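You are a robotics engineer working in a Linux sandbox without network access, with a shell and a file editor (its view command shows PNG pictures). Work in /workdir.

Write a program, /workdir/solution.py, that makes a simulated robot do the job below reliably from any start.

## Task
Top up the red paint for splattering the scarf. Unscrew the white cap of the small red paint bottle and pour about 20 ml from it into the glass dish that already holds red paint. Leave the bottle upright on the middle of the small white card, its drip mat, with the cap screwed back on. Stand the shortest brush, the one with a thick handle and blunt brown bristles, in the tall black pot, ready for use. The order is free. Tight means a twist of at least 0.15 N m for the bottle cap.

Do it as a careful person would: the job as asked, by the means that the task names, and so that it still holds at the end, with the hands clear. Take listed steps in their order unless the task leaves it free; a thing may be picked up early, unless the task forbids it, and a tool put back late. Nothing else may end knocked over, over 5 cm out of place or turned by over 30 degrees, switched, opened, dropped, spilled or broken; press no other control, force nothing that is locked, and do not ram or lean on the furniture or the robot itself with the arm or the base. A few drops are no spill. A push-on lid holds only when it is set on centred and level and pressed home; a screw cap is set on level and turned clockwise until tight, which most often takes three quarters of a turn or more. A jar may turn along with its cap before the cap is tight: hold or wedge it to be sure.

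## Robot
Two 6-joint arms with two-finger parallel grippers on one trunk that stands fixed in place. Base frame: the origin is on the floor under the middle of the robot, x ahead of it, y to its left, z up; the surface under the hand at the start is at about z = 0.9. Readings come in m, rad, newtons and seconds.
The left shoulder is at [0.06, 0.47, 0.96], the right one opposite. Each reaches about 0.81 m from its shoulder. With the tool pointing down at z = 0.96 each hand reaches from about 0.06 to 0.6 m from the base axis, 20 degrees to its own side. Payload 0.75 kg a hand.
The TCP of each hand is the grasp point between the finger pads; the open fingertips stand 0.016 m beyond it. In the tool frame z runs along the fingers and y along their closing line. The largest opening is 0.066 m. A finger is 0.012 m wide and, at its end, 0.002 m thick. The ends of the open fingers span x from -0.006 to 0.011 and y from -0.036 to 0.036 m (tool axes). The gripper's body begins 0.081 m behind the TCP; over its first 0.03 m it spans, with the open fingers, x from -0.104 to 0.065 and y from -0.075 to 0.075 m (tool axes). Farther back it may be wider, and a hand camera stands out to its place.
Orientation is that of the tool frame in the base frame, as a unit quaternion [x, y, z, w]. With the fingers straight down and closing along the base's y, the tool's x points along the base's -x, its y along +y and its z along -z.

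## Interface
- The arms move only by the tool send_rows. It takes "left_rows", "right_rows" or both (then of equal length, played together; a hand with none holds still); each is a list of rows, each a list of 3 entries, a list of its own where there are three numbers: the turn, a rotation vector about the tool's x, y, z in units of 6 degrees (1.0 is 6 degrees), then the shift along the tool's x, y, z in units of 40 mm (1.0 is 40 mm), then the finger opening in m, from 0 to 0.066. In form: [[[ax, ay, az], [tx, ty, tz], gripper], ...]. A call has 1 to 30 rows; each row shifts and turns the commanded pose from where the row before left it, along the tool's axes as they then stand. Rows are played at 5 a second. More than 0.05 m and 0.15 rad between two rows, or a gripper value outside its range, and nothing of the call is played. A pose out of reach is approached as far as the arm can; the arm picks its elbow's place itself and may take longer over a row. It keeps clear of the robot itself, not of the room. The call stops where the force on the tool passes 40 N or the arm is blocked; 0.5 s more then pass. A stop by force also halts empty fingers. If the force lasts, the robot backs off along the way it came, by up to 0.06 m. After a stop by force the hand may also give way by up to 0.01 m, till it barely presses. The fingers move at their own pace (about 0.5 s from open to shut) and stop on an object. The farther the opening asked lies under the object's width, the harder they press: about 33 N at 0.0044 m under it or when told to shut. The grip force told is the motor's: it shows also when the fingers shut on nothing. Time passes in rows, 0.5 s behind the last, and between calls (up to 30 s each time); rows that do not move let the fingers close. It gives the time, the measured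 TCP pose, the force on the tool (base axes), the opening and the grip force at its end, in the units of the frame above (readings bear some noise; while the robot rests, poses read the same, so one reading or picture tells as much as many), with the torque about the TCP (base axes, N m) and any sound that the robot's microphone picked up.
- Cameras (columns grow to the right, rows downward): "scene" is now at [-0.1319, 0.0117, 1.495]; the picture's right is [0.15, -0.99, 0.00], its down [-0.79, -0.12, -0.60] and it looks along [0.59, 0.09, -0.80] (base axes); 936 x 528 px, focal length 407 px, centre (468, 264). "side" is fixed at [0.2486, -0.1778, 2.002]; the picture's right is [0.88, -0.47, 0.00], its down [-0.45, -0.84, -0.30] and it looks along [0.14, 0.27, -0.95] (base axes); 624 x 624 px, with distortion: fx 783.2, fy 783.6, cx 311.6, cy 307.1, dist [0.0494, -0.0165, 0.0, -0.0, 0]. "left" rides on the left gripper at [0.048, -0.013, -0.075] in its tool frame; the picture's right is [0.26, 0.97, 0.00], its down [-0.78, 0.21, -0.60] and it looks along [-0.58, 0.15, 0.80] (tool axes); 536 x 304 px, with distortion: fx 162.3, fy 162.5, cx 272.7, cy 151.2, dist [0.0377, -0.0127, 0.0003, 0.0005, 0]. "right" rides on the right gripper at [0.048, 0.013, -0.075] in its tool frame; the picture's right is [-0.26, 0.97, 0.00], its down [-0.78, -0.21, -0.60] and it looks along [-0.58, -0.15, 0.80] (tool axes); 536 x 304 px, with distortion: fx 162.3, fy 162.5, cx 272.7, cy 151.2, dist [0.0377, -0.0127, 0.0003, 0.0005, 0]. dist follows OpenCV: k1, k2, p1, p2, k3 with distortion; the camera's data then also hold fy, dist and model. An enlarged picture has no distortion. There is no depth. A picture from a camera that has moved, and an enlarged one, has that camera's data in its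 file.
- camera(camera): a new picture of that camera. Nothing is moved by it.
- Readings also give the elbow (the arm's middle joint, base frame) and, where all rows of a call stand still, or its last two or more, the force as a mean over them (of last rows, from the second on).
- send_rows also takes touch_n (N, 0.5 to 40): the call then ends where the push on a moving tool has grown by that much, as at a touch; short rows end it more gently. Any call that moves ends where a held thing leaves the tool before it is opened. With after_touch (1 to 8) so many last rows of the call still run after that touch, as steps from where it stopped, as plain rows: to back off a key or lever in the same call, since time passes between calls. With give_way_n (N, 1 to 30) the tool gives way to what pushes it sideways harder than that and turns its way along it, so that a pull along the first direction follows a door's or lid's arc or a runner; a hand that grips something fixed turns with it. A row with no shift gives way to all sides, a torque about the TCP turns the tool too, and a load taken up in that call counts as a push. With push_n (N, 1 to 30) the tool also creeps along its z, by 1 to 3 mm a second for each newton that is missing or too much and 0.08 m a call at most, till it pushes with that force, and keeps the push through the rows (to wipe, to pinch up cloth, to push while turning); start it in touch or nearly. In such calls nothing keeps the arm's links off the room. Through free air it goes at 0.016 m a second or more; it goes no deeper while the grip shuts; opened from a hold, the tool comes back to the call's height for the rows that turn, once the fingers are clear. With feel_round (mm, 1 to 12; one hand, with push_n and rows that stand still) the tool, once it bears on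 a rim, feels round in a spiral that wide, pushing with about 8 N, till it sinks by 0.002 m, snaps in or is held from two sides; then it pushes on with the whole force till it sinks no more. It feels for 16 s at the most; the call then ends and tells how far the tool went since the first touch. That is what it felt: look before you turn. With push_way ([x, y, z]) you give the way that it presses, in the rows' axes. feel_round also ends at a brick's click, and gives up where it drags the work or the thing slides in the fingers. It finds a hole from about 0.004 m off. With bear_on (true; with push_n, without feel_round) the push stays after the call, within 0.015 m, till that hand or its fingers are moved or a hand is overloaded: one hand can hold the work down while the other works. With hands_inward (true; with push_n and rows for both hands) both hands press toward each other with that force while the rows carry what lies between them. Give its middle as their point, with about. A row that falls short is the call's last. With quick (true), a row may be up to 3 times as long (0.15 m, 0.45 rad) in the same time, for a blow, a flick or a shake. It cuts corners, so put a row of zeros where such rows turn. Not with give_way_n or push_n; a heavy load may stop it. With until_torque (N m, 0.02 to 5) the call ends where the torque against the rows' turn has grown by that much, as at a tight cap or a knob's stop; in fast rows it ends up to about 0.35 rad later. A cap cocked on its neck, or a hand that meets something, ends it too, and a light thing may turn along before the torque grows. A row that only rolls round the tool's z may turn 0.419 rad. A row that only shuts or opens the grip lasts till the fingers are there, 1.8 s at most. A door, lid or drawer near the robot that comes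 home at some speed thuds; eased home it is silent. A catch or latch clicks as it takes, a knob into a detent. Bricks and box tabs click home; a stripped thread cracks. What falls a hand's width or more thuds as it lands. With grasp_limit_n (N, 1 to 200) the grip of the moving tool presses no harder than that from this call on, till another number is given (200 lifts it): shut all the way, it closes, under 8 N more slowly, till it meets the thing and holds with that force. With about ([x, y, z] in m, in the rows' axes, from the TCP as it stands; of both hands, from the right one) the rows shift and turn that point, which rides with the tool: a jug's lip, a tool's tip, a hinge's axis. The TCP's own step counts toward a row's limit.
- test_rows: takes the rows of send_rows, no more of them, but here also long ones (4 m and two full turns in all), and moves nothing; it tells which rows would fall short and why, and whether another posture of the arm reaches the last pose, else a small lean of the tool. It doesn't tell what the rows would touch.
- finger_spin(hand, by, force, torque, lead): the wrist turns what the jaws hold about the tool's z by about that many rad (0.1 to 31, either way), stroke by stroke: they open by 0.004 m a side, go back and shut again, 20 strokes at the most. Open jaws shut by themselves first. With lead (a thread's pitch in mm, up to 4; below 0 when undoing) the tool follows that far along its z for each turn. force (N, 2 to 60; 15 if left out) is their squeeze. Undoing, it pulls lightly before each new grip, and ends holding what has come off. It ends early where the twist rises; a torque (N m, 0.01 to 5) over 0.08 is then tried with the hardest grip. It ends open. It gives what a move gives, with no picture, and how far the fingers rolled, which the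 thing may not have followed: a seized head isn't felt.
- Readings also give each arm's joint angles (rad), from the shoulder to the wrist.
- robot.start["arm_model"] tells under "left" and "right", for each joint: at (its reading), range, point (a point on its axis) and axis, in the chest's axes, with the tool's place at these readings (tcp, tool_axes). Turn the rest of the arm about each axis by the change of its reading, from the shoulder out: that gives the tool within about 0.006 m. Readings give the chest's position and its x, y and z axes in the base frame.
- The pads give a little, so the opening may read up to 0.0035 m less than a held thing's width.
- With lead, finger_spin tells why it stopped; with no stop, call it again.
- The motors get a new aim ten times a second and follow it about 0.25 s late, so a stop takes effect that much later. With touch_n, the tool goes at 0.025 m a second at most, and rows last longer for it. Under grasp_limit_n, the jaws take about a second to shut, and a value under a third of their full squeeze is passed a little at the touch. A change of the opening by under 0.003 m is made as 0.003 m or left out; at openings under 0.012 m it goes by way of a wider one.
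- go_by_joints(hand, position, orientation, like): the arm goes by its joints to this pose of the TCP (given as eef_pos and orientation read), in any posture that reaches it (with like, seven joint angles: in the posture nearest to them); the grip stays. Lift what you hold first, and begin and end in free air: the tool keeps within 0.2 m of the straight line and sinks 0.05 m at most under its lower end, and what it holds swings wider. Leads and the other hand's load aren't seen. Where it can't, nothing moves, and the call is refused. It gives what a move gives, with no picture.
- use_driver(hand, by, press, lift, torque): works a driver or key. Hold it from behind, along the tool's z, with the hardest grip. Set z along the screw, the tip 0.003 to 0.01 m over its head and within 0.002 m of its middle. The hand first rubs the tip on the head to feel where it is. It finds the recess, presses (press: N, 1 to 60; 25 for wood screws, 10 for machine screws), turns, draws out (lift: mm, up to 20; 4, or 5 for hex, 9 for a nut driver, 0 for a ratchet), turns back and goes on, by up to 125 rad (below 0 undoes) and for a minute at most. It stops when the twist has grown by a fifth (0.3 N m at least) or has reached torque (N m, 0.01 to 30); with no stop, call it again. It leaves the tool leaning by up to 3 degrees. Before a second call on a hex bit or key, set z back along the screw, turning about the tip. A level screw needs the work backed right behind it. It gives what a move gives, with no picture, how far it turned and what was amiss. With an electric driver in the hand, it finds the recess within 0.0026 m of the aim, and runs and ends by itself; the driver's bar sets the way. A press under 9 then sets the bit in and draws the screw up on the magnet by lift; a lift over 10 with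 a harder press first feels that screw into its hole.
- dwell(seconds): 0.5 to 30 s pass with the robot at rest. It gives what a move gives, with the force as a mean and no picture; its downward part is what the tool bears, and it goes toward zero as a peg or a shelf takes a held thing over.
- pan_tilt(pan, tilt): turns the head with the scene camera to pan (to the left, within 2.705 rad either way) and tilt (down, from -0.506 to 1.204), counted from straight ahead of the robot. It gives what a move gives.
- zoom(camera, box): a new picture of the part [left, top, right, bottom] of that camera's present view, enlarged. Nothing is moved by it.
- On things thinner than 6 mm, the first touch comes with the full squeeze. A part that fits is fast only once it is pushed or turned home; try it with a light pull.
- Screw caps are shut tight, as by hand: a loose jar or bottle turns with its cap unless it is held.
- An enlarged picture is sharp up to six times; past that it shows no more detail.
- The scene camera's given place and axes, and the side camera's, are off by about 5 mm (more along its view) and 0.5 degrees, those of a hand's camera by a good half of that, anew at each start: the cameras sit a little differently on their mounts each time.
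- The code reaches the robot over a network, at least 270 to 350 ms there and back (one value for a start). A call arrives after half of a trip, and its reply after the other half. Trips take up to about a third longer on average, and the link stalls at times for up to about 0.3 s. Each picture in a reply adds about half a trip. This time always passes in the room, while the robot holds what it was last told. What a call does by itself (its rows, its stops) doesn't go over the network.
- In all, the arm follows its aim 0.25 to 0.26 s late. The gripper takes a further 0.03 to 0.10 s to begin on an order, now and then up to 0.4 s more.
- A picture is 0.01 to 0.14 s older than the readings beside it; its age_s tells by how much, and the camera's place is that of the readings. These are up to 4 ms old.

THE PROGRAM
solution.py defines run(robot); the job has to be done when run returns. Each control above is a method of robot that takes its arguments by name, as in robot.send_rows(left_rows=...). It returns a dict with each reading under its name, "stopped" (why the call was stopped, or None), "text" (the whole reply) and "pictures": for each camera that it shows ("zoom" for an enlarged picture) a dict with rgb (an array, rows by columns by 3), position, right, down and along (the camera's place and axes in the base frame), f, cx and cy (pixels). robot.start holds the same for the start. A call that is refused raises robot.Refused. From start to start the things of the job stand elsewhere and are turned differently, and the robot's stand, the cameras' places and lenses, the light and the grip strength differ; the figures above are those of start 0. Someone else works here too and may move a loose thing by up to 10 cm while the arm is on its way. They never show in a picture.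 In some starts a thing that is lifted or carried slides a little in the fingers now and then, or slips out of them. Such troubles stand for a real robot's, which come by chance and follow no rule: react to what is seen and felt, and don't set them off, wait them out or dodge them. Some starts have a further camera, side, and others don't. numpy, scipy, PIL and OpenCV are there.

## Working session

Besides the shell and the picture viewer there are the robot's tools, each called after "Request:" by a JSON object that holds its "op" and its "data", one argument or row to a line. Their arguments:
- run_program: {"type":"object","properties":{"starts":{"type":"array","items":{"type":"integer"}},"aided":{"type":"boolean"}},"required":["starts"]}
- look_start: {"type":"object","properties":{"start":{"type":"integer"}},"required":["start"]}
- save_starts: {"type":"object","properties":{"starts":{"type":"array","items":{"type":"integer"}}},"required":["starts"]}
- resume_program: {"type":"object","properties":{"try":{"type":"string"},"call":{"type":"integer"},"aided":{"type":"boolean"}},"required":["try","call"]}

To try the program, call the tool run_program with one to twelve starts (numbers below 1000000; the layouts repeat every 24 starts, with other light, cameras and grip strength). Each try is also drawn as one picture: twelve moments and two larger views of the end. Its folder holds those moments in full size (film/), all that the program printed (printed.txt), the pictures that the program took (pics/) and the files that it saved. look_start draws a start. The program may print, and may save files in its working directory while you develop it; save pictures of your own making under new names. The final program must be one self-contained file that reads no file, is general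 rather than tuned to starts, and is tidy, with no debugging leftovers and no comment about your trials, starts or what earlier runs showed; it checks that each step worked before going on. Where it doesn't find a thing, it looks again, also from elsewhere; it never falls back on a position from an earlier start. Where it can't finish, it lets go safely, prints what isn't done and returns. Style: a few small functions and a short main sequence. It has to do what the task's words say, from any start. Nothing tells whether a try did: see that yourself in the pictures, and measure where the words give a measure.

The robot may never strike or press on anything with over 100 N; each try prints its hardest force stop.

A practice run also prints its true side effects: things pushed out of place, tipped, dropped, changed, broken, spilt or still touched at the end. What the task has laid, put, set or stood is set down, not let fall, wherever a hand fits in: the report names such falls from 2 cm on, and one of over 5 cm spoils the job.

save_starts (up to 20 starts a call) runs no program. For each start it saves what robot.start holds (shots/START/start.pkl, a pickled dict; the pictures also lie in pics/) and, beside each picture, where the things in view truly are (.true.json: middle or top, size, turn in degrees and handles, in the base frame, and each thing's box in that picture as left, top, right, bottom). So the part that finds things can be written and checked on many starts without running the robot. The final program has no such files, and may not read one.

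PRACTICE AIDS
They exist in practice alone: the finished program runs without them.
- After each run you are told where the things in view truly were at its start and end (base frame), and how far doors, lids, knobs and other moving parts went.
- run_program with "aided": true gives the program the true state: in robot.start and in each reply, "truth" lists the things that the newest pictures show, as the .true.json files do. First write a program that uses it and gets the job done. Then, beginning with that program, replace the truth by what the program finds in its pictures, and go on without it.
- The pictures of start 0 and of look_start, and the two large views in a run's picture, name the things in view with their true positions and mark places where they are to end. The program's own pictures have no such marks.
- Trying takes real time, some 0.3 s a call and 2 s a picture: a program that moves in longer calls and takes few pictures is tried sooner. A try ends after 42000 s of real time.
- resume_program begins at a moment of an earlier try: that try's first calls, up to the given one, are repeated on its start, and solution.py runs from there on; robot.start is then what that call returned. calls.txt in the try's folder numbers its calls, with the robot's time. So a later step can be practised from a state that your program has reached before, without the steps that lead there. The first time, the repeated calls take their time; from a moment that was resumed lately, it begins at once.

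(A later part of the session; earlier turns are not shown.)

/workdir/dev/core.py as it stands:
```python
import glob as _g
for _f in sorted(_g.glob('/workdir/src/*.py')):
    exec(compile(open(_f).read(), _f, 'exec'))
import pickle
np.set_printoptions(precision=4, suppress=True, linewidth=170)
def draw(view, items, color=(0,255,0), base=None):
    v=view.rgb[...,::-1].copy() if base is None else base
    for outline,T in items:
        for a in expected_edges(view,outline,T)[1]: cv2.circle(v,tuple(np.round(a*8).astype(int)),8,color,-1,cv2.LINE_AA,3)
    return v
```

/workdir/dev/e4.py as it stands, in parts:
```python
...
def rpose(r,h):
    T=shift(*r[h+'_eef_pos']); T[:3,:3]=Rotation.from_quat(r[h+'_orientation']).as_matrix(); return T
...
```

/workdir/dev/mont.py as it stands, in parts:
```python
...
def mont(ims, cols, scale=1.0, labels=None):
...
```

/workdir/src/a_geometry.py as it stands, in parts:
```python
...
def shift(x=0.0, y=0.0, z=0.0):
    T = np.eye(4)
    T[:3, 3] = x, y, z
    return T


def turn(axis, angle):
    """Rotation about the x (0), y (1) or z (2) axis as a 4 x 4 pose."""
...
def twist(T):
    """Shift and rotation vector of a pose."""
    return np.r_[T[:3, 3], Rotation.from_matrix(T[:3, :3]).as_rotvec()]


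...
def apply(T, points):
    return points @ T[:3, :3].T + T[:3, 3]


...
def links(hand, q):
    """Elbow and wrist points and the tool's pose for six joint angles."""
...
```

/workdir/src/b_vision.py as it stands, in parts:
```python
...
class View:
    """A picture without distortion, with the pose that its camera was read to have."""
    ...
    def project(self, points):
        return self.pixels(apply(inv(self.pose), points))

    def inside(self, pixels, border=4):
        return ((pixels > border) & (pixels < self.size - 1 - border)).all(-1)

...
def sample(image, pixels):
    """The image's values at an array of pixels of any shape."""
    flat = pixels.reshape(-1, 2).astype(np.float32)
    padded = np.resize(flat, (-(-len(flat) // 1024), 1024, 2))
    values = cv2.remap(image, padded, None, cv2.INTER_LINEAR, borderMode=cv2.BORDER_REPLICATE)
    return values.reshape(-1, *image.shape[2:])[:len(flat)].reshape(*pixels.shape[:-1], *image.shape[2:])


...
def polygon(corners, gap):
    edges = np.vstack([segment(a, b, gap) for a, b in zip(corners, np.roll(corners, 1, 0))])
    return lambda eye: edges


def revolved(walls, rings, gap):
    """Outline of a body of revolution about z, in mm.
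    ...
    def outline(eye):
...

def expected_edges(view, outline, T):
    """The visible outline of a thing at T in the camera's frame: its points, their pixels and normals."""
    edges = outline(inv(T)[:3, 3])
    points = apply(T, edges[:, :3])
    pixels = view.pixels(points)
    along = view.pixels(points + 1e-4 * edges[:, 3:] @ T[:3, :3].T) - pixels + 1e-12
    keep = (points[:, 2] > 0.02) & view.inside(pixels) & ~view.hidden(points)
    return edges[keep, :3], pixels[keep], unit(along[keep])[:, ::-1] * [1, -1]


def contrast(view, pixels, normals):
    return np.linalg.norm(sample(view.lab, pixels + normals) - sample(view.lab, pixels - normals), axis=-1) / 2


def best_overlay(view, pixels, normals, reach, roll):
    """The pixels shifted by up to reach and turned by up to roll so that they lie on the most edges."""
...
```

```bash
cd /workdir; cat dev/e4.py; cat dev/mont.py; cat solution.py; cat shots/0/pics/*.true.json | head -c 6000
```

```text
from core import *
from mont import mont
import sys
CARD=polygon([[a*.0635,b*.04445,.0007] for a,b in[(1,1),(1,-1),(-1,-1),(-1,1)]],.005)
POT=revolved([(37.9,20,39.8,120)],[(39.9,124.1,1)],6)
BOT=revolved([(17.2,5,17.2,65),(15.4,79,15.4,96)],[(15.3,76.9,0),(15.1,98.1,1),(17,65.6,0),(16.1,1,0)],4)
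DISH=revolved([],[(34.2,35.5,1)],6)
def finger(g,s,m=0):
    P=[[x,s*(g/2*1e3+y),z] for xs,ys,z in (((1-m,10+m),(-m,2+m),16+m),((-23-m,29+m),(4-m,28+m),-42),((-29-m,29+m),(5-m,30+m),-58),((-22-m,22+m),(6-m,30+m),-76)) for x in xs for y in ys]
    return np.array(P)*MM
def rpose(r,h):
    T=shift(*r[h+'_eef_pos']); T[:3,:3]=Rotation.from_quat(r[h+'_orientation']).as_matrix(); return T
if __name__=='__main__':
  vs=[]; out={}
  for s in (0,1,4,5,9,10,11,14,17,19,21,22):
    L=pickle.load(open(f'runs/007_start{s}/log.pkl','rb')); T=L['T']; out[s]=[]
    P={n:shift(*T[n]['centre'][:2],.9)@turn(2,T[n]['yaw']*DEG) for n in L['zoom']}
    for l in L['hand']:
        h=l['h']; v=View(l['pic']); tool=rpose(l['r'],h); mount=inv(tool)@v.read
        v.blockers=[ConvexHull(apply(inv(mount),finger(.066,k,2))).equations for k in(1,-1)]
        mk=lambda n:(lambda x:inv(v.read@motion(x))@P[n])
        S=[(v,o,mk(n)) for n,o in(('blank gift card',CARD),('brush pot',POT),('paint bottle',BOT),('red paint dish',DISH))]
        sp=np.r_[[.008]*3,[.04]*3]; x=np.zeros(6)
        x=solve(overlay_matches(S,x,44,6*DEG),x,sp*[.3,.3,.3,1,1,1],2)
        x=refine(S,x,sp); sup=[round(float(support([k],x)),2) for k in S]
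        out[s].append(dict(h=h,q=np.delete(l['r'][h+'_joint angles'],2),read=v.read,true=v.read@motion(x),mount=mount,sup=sup))
        if s in(1,21) and len(vs)<40:
            im=draw(v,[(o,pl(x)) for _,o,pl in S]); 
            G=np.stack(np.meshgrid(np.arange(0,1072,8),np.arange(0,608,8)),-1).reshape(-1,2); ray=np.c_[(G-v.centre)/v.f,np.ones(len(G))]*.3
            for a in G[v.hidden(ray)]: cv2.circle(im,tuple(a),1,(0,0,255),-1)
            vs.append(im)
    print(s,[min(o['sup']) for o in out[s]])
  pickle.dump(out,open('dev/camfit.pkl','wb'))
  cv2.imwrite('dev/m.png',mont([vs[i] for i in (0,1,2,10,11,12,20,21,31)],3,.55))
import sys, cv2, numpy as np
def mont(ims, cols, scale=1.0, labels=None):
    out=[]
    for i,im in enumerate(ims):
        im=cv2.resize(im,None,fx=scale,fy=scale,interpolation=cv2.INTER_AREA if scale<1 else cv2.INTER_CUBIC).copy()
        if labels: cv2.putText(im,str(labels[i]),(5,20),0,0.6,(0,255,255),2)
        out.append(im)
    h=max(i.shape[0] for i in out); w=max(i.shape[1] for i in out)
    rows=(len(out)+cols-1)//cols
    M=np.zeros((rows*h,cols*w,3),np.uint8)
    for i,im in enumerate(out):
        r,c=divmod(i,cols); M[r*h:r*h+im.shape[0],c*w:c*w+im.shape[1]]=im
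    return M
import sys; sys.path.insert(0,'/workdir/dev')
from lib0 import *
PTS=np.array([[0,0,.016],[.066,0,-.086],[-.112,0,-.118],[-.1,0,-.093],[0,.078,-.08],[0,-.078,-.08],[.035,0,-.2],[-.035,0,-.2]])
def strip(r): return {k:v for k,v in r.items() if k not in('pictures','text')}
def run(robot):
    r=robot.start; T=truth(r)
    log=dict(start=strip(r),pics0=r['pictures'],hand=[],zoom={})
    mount={}
    for h in ('left','right'):
        p,R=pose(r,h); pic=r['pictures'][h]
        mount[h]=(R.T@(pic['position']-p),R.T@np.stack([pic['right'],pic['down'],pic['along']],1))
    for h in ('left','right'):
        goj(robot,h,np.array([0.25,-0.5*SIDE[h],1.16]),tool(0,np.pi/2))
    robot.pan_tilt(pan=0,tilt=0.75)
    r=robot.camera(camera='scene'); sc=log['wide']=r['pictures']['scene']; T=truth(r); log['T']=T
    c=np.array(T['blank gift card']['centre'])
    w=sc['f']*.6; u,v=px(sc,[.47,-.03,.92])
    log['mid']=robot.zoom(camera='scene',box=[int(u-w),int(v-w*.564),int(u+w),int(v+w*.564)])['pictures']['zoom']
    for n in ['paint bottle', 'red paint dish', 'stencil brush', 'brush pot','blank gift card']:
        u, v = px(sc, T[n]['centre']); w=48
        log['zoom'][n]=robot.zoom(camera='scene', box=[int(u - w), int(v - w), int(u + w), int(v + w)])['pictures']['zoom']
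    rng=np.random.default_rng(int(sc['f']*10))
    things=np.array([T[n]['centre'] for n in ['paint bottle', 'red paint dish', 'brush pot','blank gift card']])
    for h in ('left','right'):
        n=0
        while n<10:
            p=np.array([rng.uniform(.22,.5),rng.uniform(-.3,.3),rng.uniform(1.06,1.2)]); d=p-sh(h)
            R=tool(np.arctan2(d[1],d[0])+rng.uniform(-.7,.7),rng.uniform(.3,1.7),rng.uniform(-3,3))
            qs=[q for q in ik(h,p,R) if q[4]>.25 and abs(q[3])<1.4]
            if not qs or (p+PTS@R.T)[:,2].min()<1.075: continue
            X=((things-p)@R-mount[h][0])@mount[h][1]; U=X[:,:2]/X[:,2:]
            ok=(X[:,2]>0)&(abs(U[:,0])<1.3)&(U[:,1]>-.75)&(U[:,1]<.8)&((U[:,1]<-.4)|(abs(U[:,0])<.2+.25*(U[:,1]+.4)))
            if not ok[3] or ok.sum()<3 or X[3,2]>.33: continue
            r=goj(robot,h,p,R)
            if r is None: continue
            r=robot.dwell(seconds=0.5); n+=1
            log['hand'].append(dict(h=h,r=strip(r),pic=robot.camera(camera=h)['pictures'][h],want=(p,R)))
        goj(robot,h,np.array([0.25,-0.5*SIDE[h],1.16]),tool(0,np.pi/2))
    pickle.dump(log,open('log.pkl','wb'))
{"time_s": 0.0, "things": [{"name": "paint bottle", "centre": [0.501, 0.1, 0.948], "size": [0.034, 0.034, 0.094], "yaw": -90.0, "tilt": 1, "foot_top_z": [0.9, 0.995], "box": [208, 133, 217, 151]}, {"name": "red paint dish", "centre": [0.494, 0.255, 0.918], "size": [0.069, 0.069, 0.036], "yaw": 154.0, "tilt": 0, "foot_top_z": [0.9, 0.936], "box": [254, 133, 280, 160]}, {"name": "blank gift card", "centre": [0.425, 0.11, 0.9], "size": [0.127, 0.089, 0.001], "yaw": 0.0, "tilt": 0, "foot_top_z": [0.9, 0.901], "box": [197, 74, 240, 133]}, {"name": "stencil brush", "centre": [0.272, 0.103, 0.907], "size": [0.147, 0.016, 0.016], "yaw": 101.0, "tilt": 1, "foot_top_z":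 [0.897, 0.916], "box": [174, 21, 258, 39]}, {"name": "brush pot", "centre": [0.448, -0.097, 0.962], "size": [0.08, 0.08, 0.125], "yaw": -63.0, "tilt": 0, "foot_top_z": [0.9, 1.025], "box": [36, 73, 141, 111]}, {"name": "bottle cap", "centre": [0.502, 0.1, 0.988], "size": [0.03, 0.03, 0.022], "yaw": -90.0, "tilt": 1, "foot_top_z": [0.977, 1.0]}]}{"time_s": 0.0, "things": [{"name": "paint bottle", "centre": [0.501, 0.1, 0.948], "size": [0.034, 0.034, 0.094], "yaw": -90.0, "tilt": 1, "foot_top_z": [0.9, 0.995]}, {"name": "red paint dish", "centre": [0.494, 0.255, 0.918], "size": [0.069, 0.069, 0.036], "yaw": 154.0, "tilt": 0, "foot_top_z": [0.9, 0.936]}, {"name": "blank gift card", "centre": [0.425, 0.11, 0.9], "size": [0.127, 0.089, 0.001], "yaw": 0.0, "tilt": 0, "foot_top_z": [0.9, 0.901], "box": [559, 37, 577, 77]}, {"name": "stencil brush", "centre": [0.272, 0.103, 0.907], "size": [0.147, 0.016, 0.016], "yaw": 101.0, "tilt": 1, "foot_top_z": [0.897, 0.916]}, {"name": "brush pot", "centre": [0.448, -0.097, 0.962], "size": [0.08, 0.08, 0.125], "yaw": -63.0, "tilt": 0, "foot_top_z": [0.9, 1.025], "box": [458, 57, 581, 113]}, {"name": "bottle cap", "centre": [0.502, 0.1, 0.988], "size": [0.03, 0.03, 0.022], "yaw": -90.0, "tilt": 1, "foot_top_z": [0.977, 1.0]}]}{"time_s": 0.0, "things": [{"name": "paint bottle", "centre": [0.501, 0.1, 0.948], "size": [0.034, 0.034, 0.094], "yaw": -90.0, "tilt": 1, "foot_top_z": [0.9, 0.995], "box": [457, 158, 475, 192]}, {"name": "red paint dish", "centre": [0.494, 0.255, 0.918], "size": [0.069, 0.069, 0.036], "yaw": 154.0, "tilt": 0, "foot_top_z": [0.9, 0.936], "box": [374, 157, 409, 191]}, {"name": "blank gift card", "centre": [0.425, 0.11, 0.9], "size": [0.127, 0.089, 0.001], "yaw": 0.0, "tilt": 0, "foot_top_z": [0.9, 0.901], "box": [427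, 188, 481, 239]}, {"name": "stencil brush", "centre": [0.272, 0.103, 0.907], "size": [0.147, 0.016, 0.016], "yaw": 101.0, "tilt": 1, "foot_top_z": [0.897, 0.916], "box": [403, 268, 488, 278]}, {"name": "brush pot", "centre": [0.448, -0.097, 0.962], "size": [0.08, 0.08, 0.125], "yaw": -63.0, "tilt": 0, "foot_top_z": [0.9, 1.025], "box": [540, 151, 596, 230]}, {"name": "bottle cap", "centre": [0.502, 0.1, 0.988], "size": [0.03, 0.03, 0.022], "yaw": -90.0, "tilt": 1, "foot_top_z": [0.977, 1.0], "box": [458, 143, 474, 162]}]}{"time_s": 0.0, "things": [{"name": "paint bottle", "centre": [0.501, 0.1, 0.948], "size": [0.034, 0.034, 0.094], "yaw": -90.0, "tilt": 1, "foot_top_z": [0.9, 0.995], "box": [357, 273, 386, 306]}, {"name": "red paint dish", "centre": [0.494, 0.255, 0.918], "size": [0.069, 0.069, 0.036], "yaw": 154.0, "tilt": 0, "foot_top_z": [0.9, 0.936], "box": [292, 182, 339, 233]}, {"name": "blank gift card", "centre": [0.425, 0.11, 0.9], "size": [0.127, 0.089, 0.001], "yaw": 0.0, "tilt": 0, "foot_top_z": [0.9, 0.901], "box": [269, 269, 374, 359]}, {"name": "stencil brush", "centre": [0.272, 0.103, 0.907], "size": [0.147, 0.016, 0.016], "yaw": 101.0, "tilt": 1, "foot_top_z": [0.897, 0.916], "box": [195, 322, 264, 407]}, {"name": "brush pot", "centre": [0.448, -0.097, 0.962], "size": [0.08, 0.08, 0.125], "yaw": -63.0, "tilt": 0, "foot_top_z": [0.9, 1.025], "box": [378, 384, 451, 459]}, {"name": "bottle cap", "centre": [0.502, 0.1, 0.988], "size": [0.03, 0.03, 0.022], "yaw": -90.0, "tilt": 1, "foot_top_z": [0.977, 1.0], "box": [363, 262, 387, 289]}]}
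```

View /workdir/start0/pics/000_scene.png

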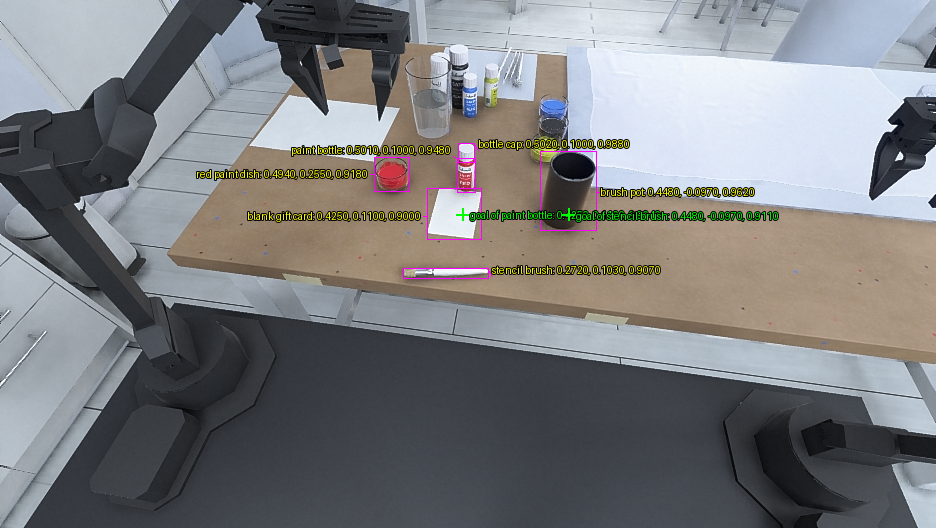

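```bash
cd /workdir; cat > dev/m1.py <<'E'
from core import *
from mont import mont
ims=[];lab=[]
for s in (0,1,4,5,9,10,11,14,17,19,21,22):
    L=pickle.load(open(f'runs/007_start{s}/log.pkl','rb'))
    ims.append(L['mid']['rgb'][...,::-1]);lab.append(s)
cv2.imwrite('dev/m.png',mont(ims,3,.62,lab))
E
cd /workdir && python dev/m1.py; cat dev/lib0.py
```

```text
import numpy as np, pickle, cv2
from scipy.spatial.transform import Rotation as Rot
np.set_printoptions(precision=4, suppress=True, linewidth=160)
def rx(a): c,s=np.cos(a),np.sin(a); return np.array([[1,0,0],[0,c,-s],[0,s,c]])
def ry(a): c,s=np.cos(a),np.sin(a); return np.array([[c,0,s],[0,1,0],[-s,0,c]])
def rz(a): c,s=np.cos(a),np.sin(a); return np.array([[c,-s,0],[s,c,0],[0,0,1]])
def rotvec(R): return Rot.from_matrix(R).as_rotvec()
def expm(v): return Rot.from_rotvec(v).as_matrix()
M=np.array([[0,0,1],[0,1,0],[-1,0,0.]])
SIDE={'left':-1,'right':1}
L1,L2,L3,OFF=0.3059,0.3,0.1998,0.1966
LO=np.array([-3.054,-1.815,0.035,-3.054,-1.8326,-3.054]); HI=np.array([3.054,1.2217,3.106,3.054,2.199,3.054])
def sh(h): return np.array([0.06,-0.47*SIDE[h],0.96])
def fk(h,q):
    s=SIDE[h]; R=rz(s*q[0]); e=sh(h)+R@ry(q[1]+OFF)@[0,0,L1]
    R=R@ry(q[1]+q[2]-np.pi/2); w=e+R[:,0]*L2
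    R=R@rx(s*q[3])@ry(q[4])@rx(s*q[5])@M
    return w+R[:,2]*L3,R
def ik(h,p,R):
    s=SIDE[h]; w=np.array(p)-R[:,2]*L3-sh(h); d=np.linalg.norm(w)
    if d>L1+L2-1e-4: return []
    yaw=np.arctan2(w[1],w[0]); lean=np.arctan2(np.hypot(w[0],w[1]),w[2])
    a=np.arccos((L1**2+d*d-L2**2)/(2*L1*d)); b=np.arccos((L2**2+d*d-L1**2)/(2*L2*d))
    q1=lean-a-OFF; q2=lean+b-q1
    W=(rz(yaw)@ry(q1+q2-np.pi/2)).T@R@M.T
    out=[]
    for f in (1,-1):
        q4=f*np.arccos(np.clip(W[0,0],-1,1)); q3=np.arctan2(f*W[1,0],-f*W[2,0]); q5=np.arctan2(f*W[0,1],f*W[0,2])
        q=np.array([s*yaw,q1,q2,s*q3,q4,s*q5])
        if (q>LO).all() and (q<HI).all(): out.append(q)
    return out
def tool(az,pitch,roll=0): return rz(az)@ry(pitch)@rx(roll)@M
def pose(r,h): return np.array(r[h+'_eef_pos']),Rot.from_quat(r[h+'_orientation']).as_matrix()
def joints(r,h): return np.delete(r[h+'_joint angles'],2)
def rows_to(p0,R0,p1,R1,g,step=0.03,turn=0.1):
    v=rotvec(R0.T@R1); n=int(max(1,np.ceil(np.linalg.norm(p1-p0)/step),np.ceil(np.linalg.norm(v)/turn)))
    rows=[];R=R0
    for i in range(n):
        rows.append([(v/n/np.radians(6)).tolist(),(R.T@(p1-p0)/n/0.04).tolist(),g]); R=R@expm(v/n)
    return rows
def px(p, X):
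    d = np.array(X) - p['position']; z = d @ p['along']
    return np.stack([p['cx'] + p['f'] * (d @ p['right']) / z, p['cy'] + p['f'] * (d @ p['down']) / z],-1)
def goj(robot,h,p,R,flip=None):
    qs=ik(h,p,R)
    if not qs: return None
    q=min(qs,key=lambda q:abs(q[3]))
    try: return robot.go_by_joints(hand=h,position=list(map(float,p)),orientation=Rot.from_matrix(R).as_quat().tolist(),like=np.insert(q,2,0).tolist())
    except robot.Refused as e: print('refused',e); return None
def truth(r): 
    T={}
    for t in r['truth']: T.setdefault(t['name'],t)
    return T
```

View /workdir/dev/m.png

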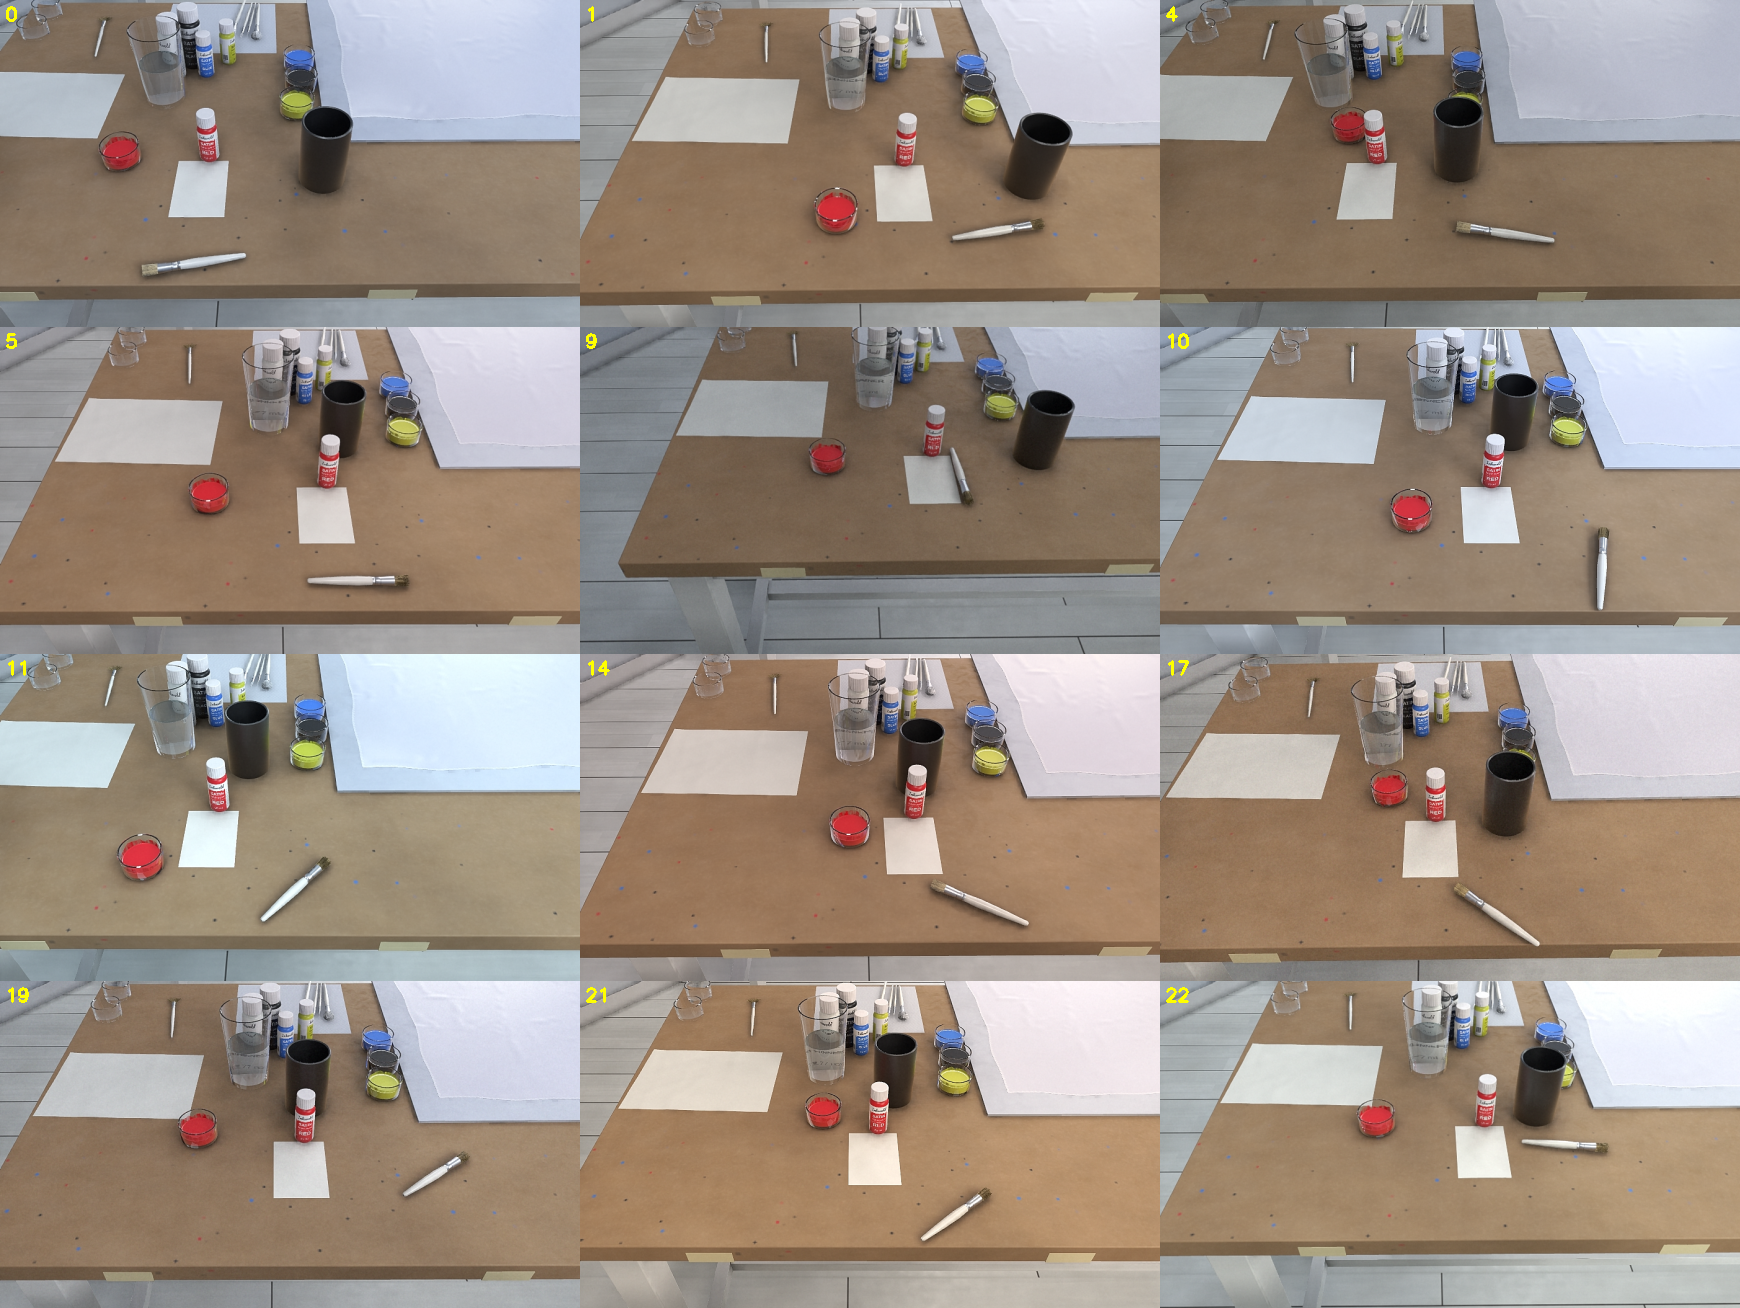

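```bash
cd /workdir; cat > dev/t1.py <<'E'
from core import *
from e4 import rpose
E=[]
for s in (0,1,4,5,9,10,11,14,17,19,21,22):
    L=pickle.load(open(f'runs/007_start{s}/log.pkl','rb'))
    e=[]
    for l in L['hand']:
        h=l['h']; q=np.delete(l['r'][h+'_joint angles'],2)
        T=links(h,q)[2]; R=rpose(l['r'],h)
        e.append(np.r_[(R[:3,3]-T[:3,3])*1e3, twist(inv(T)@R)[3:]/DEG])
    e=np.array(e); print(s,e.mean(0).round(2),e.std(0).round(2))
print(l['r'])
for s in (0,1,4,9):
    L=pickle.load(open(f'runs/007_start{s}/log.pkl','rb')); print(L['start']['chest position'] if 'chest position' in L['start'] else L['start'].keys())
print(L['start'].get('text','')[:10])
E
python dev/t1.py; cat dev/e7.py | head -60
```

```text
0 [-0.05 -0.08  0.11 -0.   -0.07 -0.01] [0.24 0.32 0.35 0.09 0.05 0.08]
1 [-0.16 -0.01  0.08 -0.   -0.04 -0.  ] [0.34 0.26 0.37 0.07 0.05 0.08]
4 [-0.11 -0.04  0.02  0.03 -0.05  0.01] [0.35 0.3  0.44 0.06 0.07 0.06]
5 [-0.15  0.02  0.04  0.01 -0.06 -0.01] [0.31 0.38 0.33 0.05 0.06 0.09]
9 [-0.11  0.02  0.1  -0.01 -0.04  0.01] [0.23 0.28 0.34 0.06 0.06 0.06]
10 [-0.01  0.01  0.08 -0.01 -0.06  0.  ] [0.29 0.37 0.51 0.06 0.05 0.08]
11 [-0.09  0.02  0.05 -0.01 -0.06 -0.01] [0.24 0.31 0.42 0.08 0.06 0.07]
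14 [-0.09 -0.01 -0.03 -0.02 -0.05 -0.02] [0.25 0.32 0.3  0.07 0.06 0.07]
17 [-0.13  0.09  0.09  0.01 -0.04  0.01] [0.26 0.3  0.38 0.06 0.05 0.09]
19 [-0.1  -0.02 -0.1   0.   -0.03  0.01] [0.23 0.3  0.27 0.06 0.05 0.06]
21 [ 0.02  0.1  -0.13  0.01 -0.04 -0.  ] [0.25 0.4  0.28 0.07 0.07 0.08]
22 [-0.15  0.15  0.07 -0.   -0.05 -0.02] [0.25 0.23 0.33 0.05 0.06 0.08]
{'stopped': None, 'time_s': 101.2, 'left_eef_pos': [0.2513, 0.5005, 1.1568], 'left_orientation': [-0.001, 1.0, 0.0, -0.007], 'left_ft_force': [2.4, 0.3, 0.9], 'left_mean force': [2.19, -0.04, 0.72], 'left_moment': [0.05, -0.01, 0.01], 'left_opening': 0.0659, 'left_grip_force': 0.1, 'left_joint angles': [-0.157, -0.478, 0.0, 1.7, -0.002, 1.936, -0.155], 'left_elbow': [-0.0241, 0.457, 1.254], 'right_eef_pos': [0.4188, -0.2591, 1.0989], 'right_orientation': [0.864, -0.381, 0.006, -0.329], 'right_ft_force': [-12.4, -2.8, -7.5], 'right_mean force': [-12.85, -2.51, -8.27], 'right_moment': [-0.03, -0.25, -0.18], 'right_opening': 0.0659, 'right_grip_force': 0.0, 'right_joint angles': [0.311, -0.124, 0.0, 1.726, 0.534, 1.108, -2.136], 'right_elbow': [0.0811, -0.463, 1.2649], 'chest position': [-0.0001, 0.0001, 0.96], 'chest axes': [[1.0, 0.0, 0.0], [0.0, 1.0, 0.0], [0.0, 0.0, 1.0]], 'head pan, tilt': [0.0, 0.75], 'truth': [{'name': 'paint bottle', 'centre': [0.551, -0.1, 0.948], 'size': [0.034, 0.034, 0.094], 'yaw': -90.0, 'tilt': 1, 'foot_top_z': [0.9, 0.995]}, {'name': 'red paint dish', 'centre': [0.541, 0.099, 0.918], 'size': [0.069, 0.069, 0.036], 'yaw': -80.0, 'tilt': 0, 'foot_top_z': [0.9, 0.936]}, {'name': 'blank gift card', 'centre': [0.475, -0.09, 0.9], 'size': [0.127, 0.089, 0.001], 'yaw': 0.0, 'tilt': 0, 'foot_top_z': [0.9, 0.901]}, {'name': 'stencil brush', 'centre': [0.482, -0.237, 0.907], 'size': [0.147, 0.016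, 0.016], 'yaw': -98.0, 'tilt': 1, 'foot_top_z': [0.897, 0.916]}, {'name': 'brush pot', 'centre': [0.575, -0.197, 0.962], 'size': [0.08, 0.08, 0.125], 'yaw': 75.0, 'tilt': 0, 'foot_top_z': [0.9, 1.025]}, {'name': 'bottle cap', 'centre': [0.552, -0.1, 0.988], 'size': [0.03, 0.03, 0.022], 'yaw': -90.0, 'tilt': 1, 'foot_top_z': [0.977, 1.0]}, {'name': 'yellow paint dish', 'centre': [0.681, -0.262, 0.918], 'size': [0.069, 0.069, 0.036], 'yaw': 70.0, 'tilt': 0, 'foot_top_z': [0.9, 0.936]}, {'name': 'black paint dish', 'centre': [0.762, -0.275, 0.918], 'size': [0.069, 0.069, 0.036], 'yaw': 30.0, 'tilt': 0, 'foot_top_z': [0.9, 0.936]}, {'name': 'water glass', 'centre': [0.724, 0.005, 0.98], 'size': [0.097, 0.095, 0.16], 'yaw': -90.0, 'tilt': 0, 'foot_top_z': [0.9, 1.06]}]}
[0.0, 0.0002, 0.9602]
[0.0, -0.0001, 0.9598]
[0.0001, -0.0002, 0.96]
[0.0001, -0.0, 0.9601]

from core import *
from scipy.optimize import least_squares
res=pickle.load(open('dev/camfit2.pkl','rb'))
def pred(h,it,x,lam):
    q=it['q']; dq=x[:6]+it['tq']*x[12:18]; B=shift(*shoulder(h))
    A=links(h,q+dq)[2]; A0=links(h,q+dq*[1,1,1,0,0,0])[2]; A[:3,3]=lam*A[:3,3]+(1-lam)*A0[:3,3]
    return B@motion(x[18:24])@inv(B)@A@inv(links(h,q)[2])@it['read']@motion(x[6:12])
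for lam,bt in ((0,1e-6),(.5,1e-6),(1,1e-6),(0,1),(.5,1),(1,1)):
  sp=np.r_[[.02,.01,.01,.04,.03,.05],[.002,.002,.003],[.004]*3,[1e-9]*6,[.005*bt]*3,[1e-9]*3]
  allr=[];X=[];ch=[];cost=[]
  for (s,h),items in res.items():
    f=lambda z:np.concatenate([it['W']@twist(inv(it['C'])@pred(h,it,z*sp,lam)) for it in items]+[z])
    r=least_squares(f,np.zeros(24),loss='soft_l1',f_scale=2); x=r.x*sp; X.append(x); ch.append(np.median(abs(r.fun[:-24]))); cost.append(r.cost)
  X=np.array(X); k=np.r_[[1e3]*3,[1/DEG]*3]
  print(lam,bt,'chi',np.mean(ch).round(3),np.median(cost).round(1),'base sd',(X[:,18:].std(0)*k)[:3],(X[:,18:].mean(0)*k)[:3], 'dq sd',X[:,:6].std(0)/DEG)
```

```bash
cd /workdir; python - <<'E'
import re
s=open('src/b_vision.py').read()
s=s.replace('''def contrast(view, pixels, normals):
    return np.linalg.norm(sample(view.lab, pixels + normals) - sample(view.lab, pixels - normals), axis=-1) / 2


''','')
open('src/b_vision.py','w').write(s)
E
cat > src/c_things.py <<'E'
# ---------------------------------------------------------------- the things and how they are recognised

def grid(xs, ys, zs):
    """All combinations of the coordinates, given in mm."""
    return np.stack(np.meshgrid(xs, ys, zs), -1).reshape(-1, 3) * MM


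def circle(radius, z, n=12):
    a = np.arange(n) * 2 * np.pi / n
    return np.stack([radius * np.cos(a), radius * np.sin(a), z + 0 * a], 1) * MM


BRUSH_AXIS = shift(z=7 * MM) @ turn(1, np.pi / 2)
OUTLINES = {
    "card": polygon(grid([63.5, -63.5], [44.45, -44.45], 0.7)[[0, 1, 3, 2]], 5 * MM),
    "pot": revolved([(37.9, 20, 39.8, 120)], [(39.9, 124.1, 1)], 6),
    "dish": revolved([], [(34.2, 35.5, 1)], 5),
    "bottle": revolved([(17.2, 5, 17.2, 65), (15.4, 79, 15.4, 96)],
                       [(15.3, 76.9, 0), (15.1, 98.1, 1), (17, 65.6, 0), (16.1, 1, 0)], 4),
    "brush": placed(revolved([(3.7, -72, 7, -8), (7, -3, 6.3, 20), (6.3, 22, 6.8, 50), (7.2, 54, 7.8, 72)],
                             [(7.5, 73, 1), (3, -73.5, -1), (6.3, 20, 0), (7, 52, 0)], 2.5), BRUSH_AXIS),
}
PROBES = {
    "card": [("white", grid([-55, -20, 20, 55], [-36, 0, 36], 0), 1),
             ("white", np.vstack([grid([-40, 0, 40], [-54, 54], 0), grid([-74, 74], [-34, 34], 0)]), -1)],
    "pot": [("dark", grid(0, [-30, -10, 10, 30], [10, 50, 90]), 1), ("dark", circle(28, 124), 1),
            ("dark", np.vstack([grid(0, [-52, 52], [20, 70, 120]), grid([-54], [-15, 15], 0)]), -1)],
    "dish": [("red", circle(23, 20), 1), ("red", circle(8, 20, 4), 1), ("red", circle(44, 20), -1)],
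    "bottle": [("red", grid(-12, [-11, 0, 11], [8, 20, 32, 44]), 1), ("white", grid(0, [-9, 0, 9], [82, 98]), 1),
               ("red", grid(0, [-26, 26], [10, 40]), -1)],
    "brush": [("white", grid([-66, -50, -35, -20, -5, 10], 0, 9), 1), ("bare", grid([-60, -30, 0, 30], [-17, 17], 0), 0.5),
              ("white", grid([58, 68], [-3, 3], 9), -0.7), ("bare", grid([28, 40, 60, 68], 0, 9), -0.7),
              ("white", grid([-85], 0, 0), -0.3), ("red", grid([0, 30, 60], 0, 9), -1)],
}
YAWS = {"card": np.arange(-90, 90, 6) * DEG, "brush": np.arange(-180, 180, 5) * DEG}
WORK_AREA = grid(np.arange(180, 760, 4), np.arange(-450, 450, 4), TABLE / MM)


def on_table(x, y, yaw=0.0):
    return shift(x, y, TABLE) @ turn(2, yaw)


def colour_maps(view):
    """How red, white, dark or like the bare table each pixel is."""
    light = np.log(cv2.GaussianBlur(view.rgb, (0, 0), 0.8).astype(np.float32) + 6)
    pixels = view.project(WORK_AREA[::7])
    tone = light - np.median(sample(light, pixels[view.inside(pixels)]), 0)
    r, g, b = np.moveaxis(tone, 2, 0)

    def ramp(value, low, high):
        return np.clip((value - low) / (high - low), 0, 1)
    red = ramp(r - g, 0.3, 0.7)
    return {"red": red, "white": ramp(b, 0.25, 0.5) * ramp(g, 0.05, 0.25), "dark": ramp(-r, 0.5, 0.8) * (1 - red),
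            "bare": ramp(-abs(r - b), -0.25, -0.12) * ramp(-abs(g), -0.45, -0.25)}


def candidates(view, maps, name, count=3):
    """The likeliest places (x, y, yaw) of a thing by the colours on and around it, with their scores."""
    def rate(places, probes, yaw):
        score = 0
        for colour, points, weight in probes:
            seen = sample(maps[colour], view.project(places[:, None] + apply(turn(2, yaw), points))).mean(1)
            score = score + (weight * seen if weight > 0 else weight * (seen - 1))
        return score / sum(abs(p[2]) for p in probes)
    probes, yaws = PROBES[name], YAWS.get(name, [0.0])
    colour, points, _ = probes[0]
    places = WORK_AREA[view.inside(view.project(WORK_AREA))]
    if len(yaws) > 1:
        places = places[sample(maps[colour], view.project(places + [0, 0, points[0, 2]])) > 0.3]
    if not len(places):
        return []
    scores = np.array([rate(places, probes, yaw) for yaw in yaws])
    found = []
    for _ in range(count):
        k, i = np.unravel_index(scores.argmax(), scores.shape)
        found.append((np.r_[places[i, :2], yaws[k]], scores[k, i]))
        scores[:, np.linalg.norm(places - places[i], axis=1) < 0.04] = 0
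    return found


E
python - <<'E'
s=open('/workdir/src/b_vision.py').read()
s=s.replace('''def expected_edges(''','''def placed(outline, T):
    """The outline of a thing that is fixed at T in another frame."""
    def moved(eye):
        edges = outline(apply(inv(T), eye))
        return np.hstack([apply(T, edges[:, :3]), edges[:, 3:] @ T[:3, :3].T])
    return moved


def expected_edges(''',1)
open('/workdir/src/b_vision.py','w').write(s)
E
cat > dev/t2.py <<'E'
from core import *
import time
NM={'card':'blank gift card','pot':'brush pot','dish':'red paint dish','bottle':'paint bottle','brush':'stencil brush'}
for s in (0,1,4,5,9,10,11,14,17,19,21,22):
    L=pickle.load(open(f'runs/007_start{s}/log.pkl','rb')); v=View(L['mid']); t=time.time(); maps=colour_maps(v); o=''
    for n in NM:
        c=candidates(v,maps,n); T=L['T'][NM[n]]
        o+=f" {n} {(c[0][0][:2]-T['centre'][:2])*1e3//1} {(c[0][0][2]/DEG-T['yaw']+180)%360-180 if n in YAWS else 0:.0f} {c[0][1]:.2f}/{c[1][1]:.2f}"
    print(s,o,round(time.time()-t,1))
E
python dev/t2.py
```

```text
0  card [ 7. 16.] -6 1.00/0.78 pot [ 8. 15.] 0 0.99/0.91 dish [ 2. 15.] 0 0.97/0.72 bottle [15. 18.] 0 0.92/0.76 brush [ 280. -305.] -16 0.94/0.93 1.6
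1  card [-6.  3.] 0 1.00/0.81 pot [-4. 14.] 0 0.99/0.93 dish [-6.  6.] 0 0.99/0.68 bottle [-6. 10.] 0 0.88/0.67 brush [0. 8.] 0 0.99/0.94 1.7
4  card [-2. -5.] 0 1.00/0.84 pot [14. -2.] 0 0.98/0.94 dish [-3. -4.] 0 0.96/0.71 bottle [7. 2.] 0 0.91/0.67 brush [5. 5.] 0 0.95/0.92 1.7
5  card [ 7. -5.] 0 1.00/0.81 pot [10.  9.] 0 0.95/0.88 dish [9. 4.] 0 0.99/0.70 bottle [-22. 218.] 0 0.91/0.88 brush [6. 8.] -4 0.96/0.93 1.6
9  card [-2.  6.] 0 1.00/0.80 pot [ 5. -7.] 0 1.00/0.96 dish [-8.  0.] 0 0.99/0.71 bottle [3. 0.] 0 0.86/0.81 brush [ 119. -257.] -98 0.94/0.93 2.0
10  card [ 7. -5.] -6 1.00/0.80 pot [22. -8.] 0 1.00/0.94 dish [ 6. -2.] 0 1.00/0.70 bottle [15. -3.] 0 0.88/0.67 brush [11. -7.] -4 0.97/0.93 1.6
11  card [15. -8.] 0 1.00/0.86 pot [23. -6.] 0 0.97/0.94 dish [14.  0.] 0 0.99/0.67 bottle [15. -3.] 0 0.93/0.67 brush [20. -6.] 3 1.00/0.93 1.5
14  card [ -2. -13.] 0 1.00/0.81 pot [ 1. -9.] 0 0.91/0.85 dish [-2. -8.] 0 0.99/0.70 bottle [-2. -6.] 0 0.89/0.67 brush [ 307. -149.] -51 0.94/0.92 1.7
17  card [-9. -8.] 0 1.00/0.78 pot [-7. -6.] 0 0.99/0.90 dish [-14.  -4.] 0 0.99/0.70 bottle [-2. -6.] 0 0.89/0.67 brush [-15. -21.] 177 0.94/0.93 1.6
19  card [ 7. -3.] -6 1.00/0.81 pot [15. -5.] 0 0.92/0.88 dish [ 4. -6.] 0 0.99/0.72 bottle [11. -4.] 0 0.90/0.84 brush [  7. -11.] 1 0.96/0.93 1.6
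21  card [-19.   5.] 0 1.00/0.76 pot [-18.   1.] 0 0.95/0.88 dish [-21.   1.] 0 0.99/0.76 bottle [-16.   4.] 0 0.97/0.67 brush [-13.   3.] -3 1.00/0.93 1.6
22  card [-3.  3.] 0 1.00/0.79 pot [-3.  7.] 0 1.00/0.93 dish [-6.  6.] 0 1.00/0.69 bottle [  1. 214.] 0 0.89/0.89 brush [-3.  6.] -2 0.95/0.94 1.8
```

```bash
cd /workdir; cat > dev/t3.py <<'E'
from core import *
from mont import mont
ims=[]
for s in (0,9,14,17,11,22):
    L=pickle.load(open(f'runs/007_start{s}/log.pkl','rb')); v=View(L['mid']); m=colour_maps(v)
    im=np.dstack([m['white']+m['dark']*.7,m['white']+m['bare']*.4,m['red']+m['white']])
    ims.append((np.clip(im,0,1)*255).astype(np.uint8))
cv2.imwrite('dev/m.png',mont(ims,2,.9))
ims=[]
for s in (0,1,4,5,9,10,11,14,17,19,21,22):
    L=pickle.load(open(f'runs/007_start{s}/log.pkl','rb')); ims.append(L['zoom']['stencil brush']['rgb'][:,150:-150,::-1])
cv2.imwrite('dev/m1.png',mont(ims,4,.7))
E
python dev/t3.py
```

```text
(no output)
```

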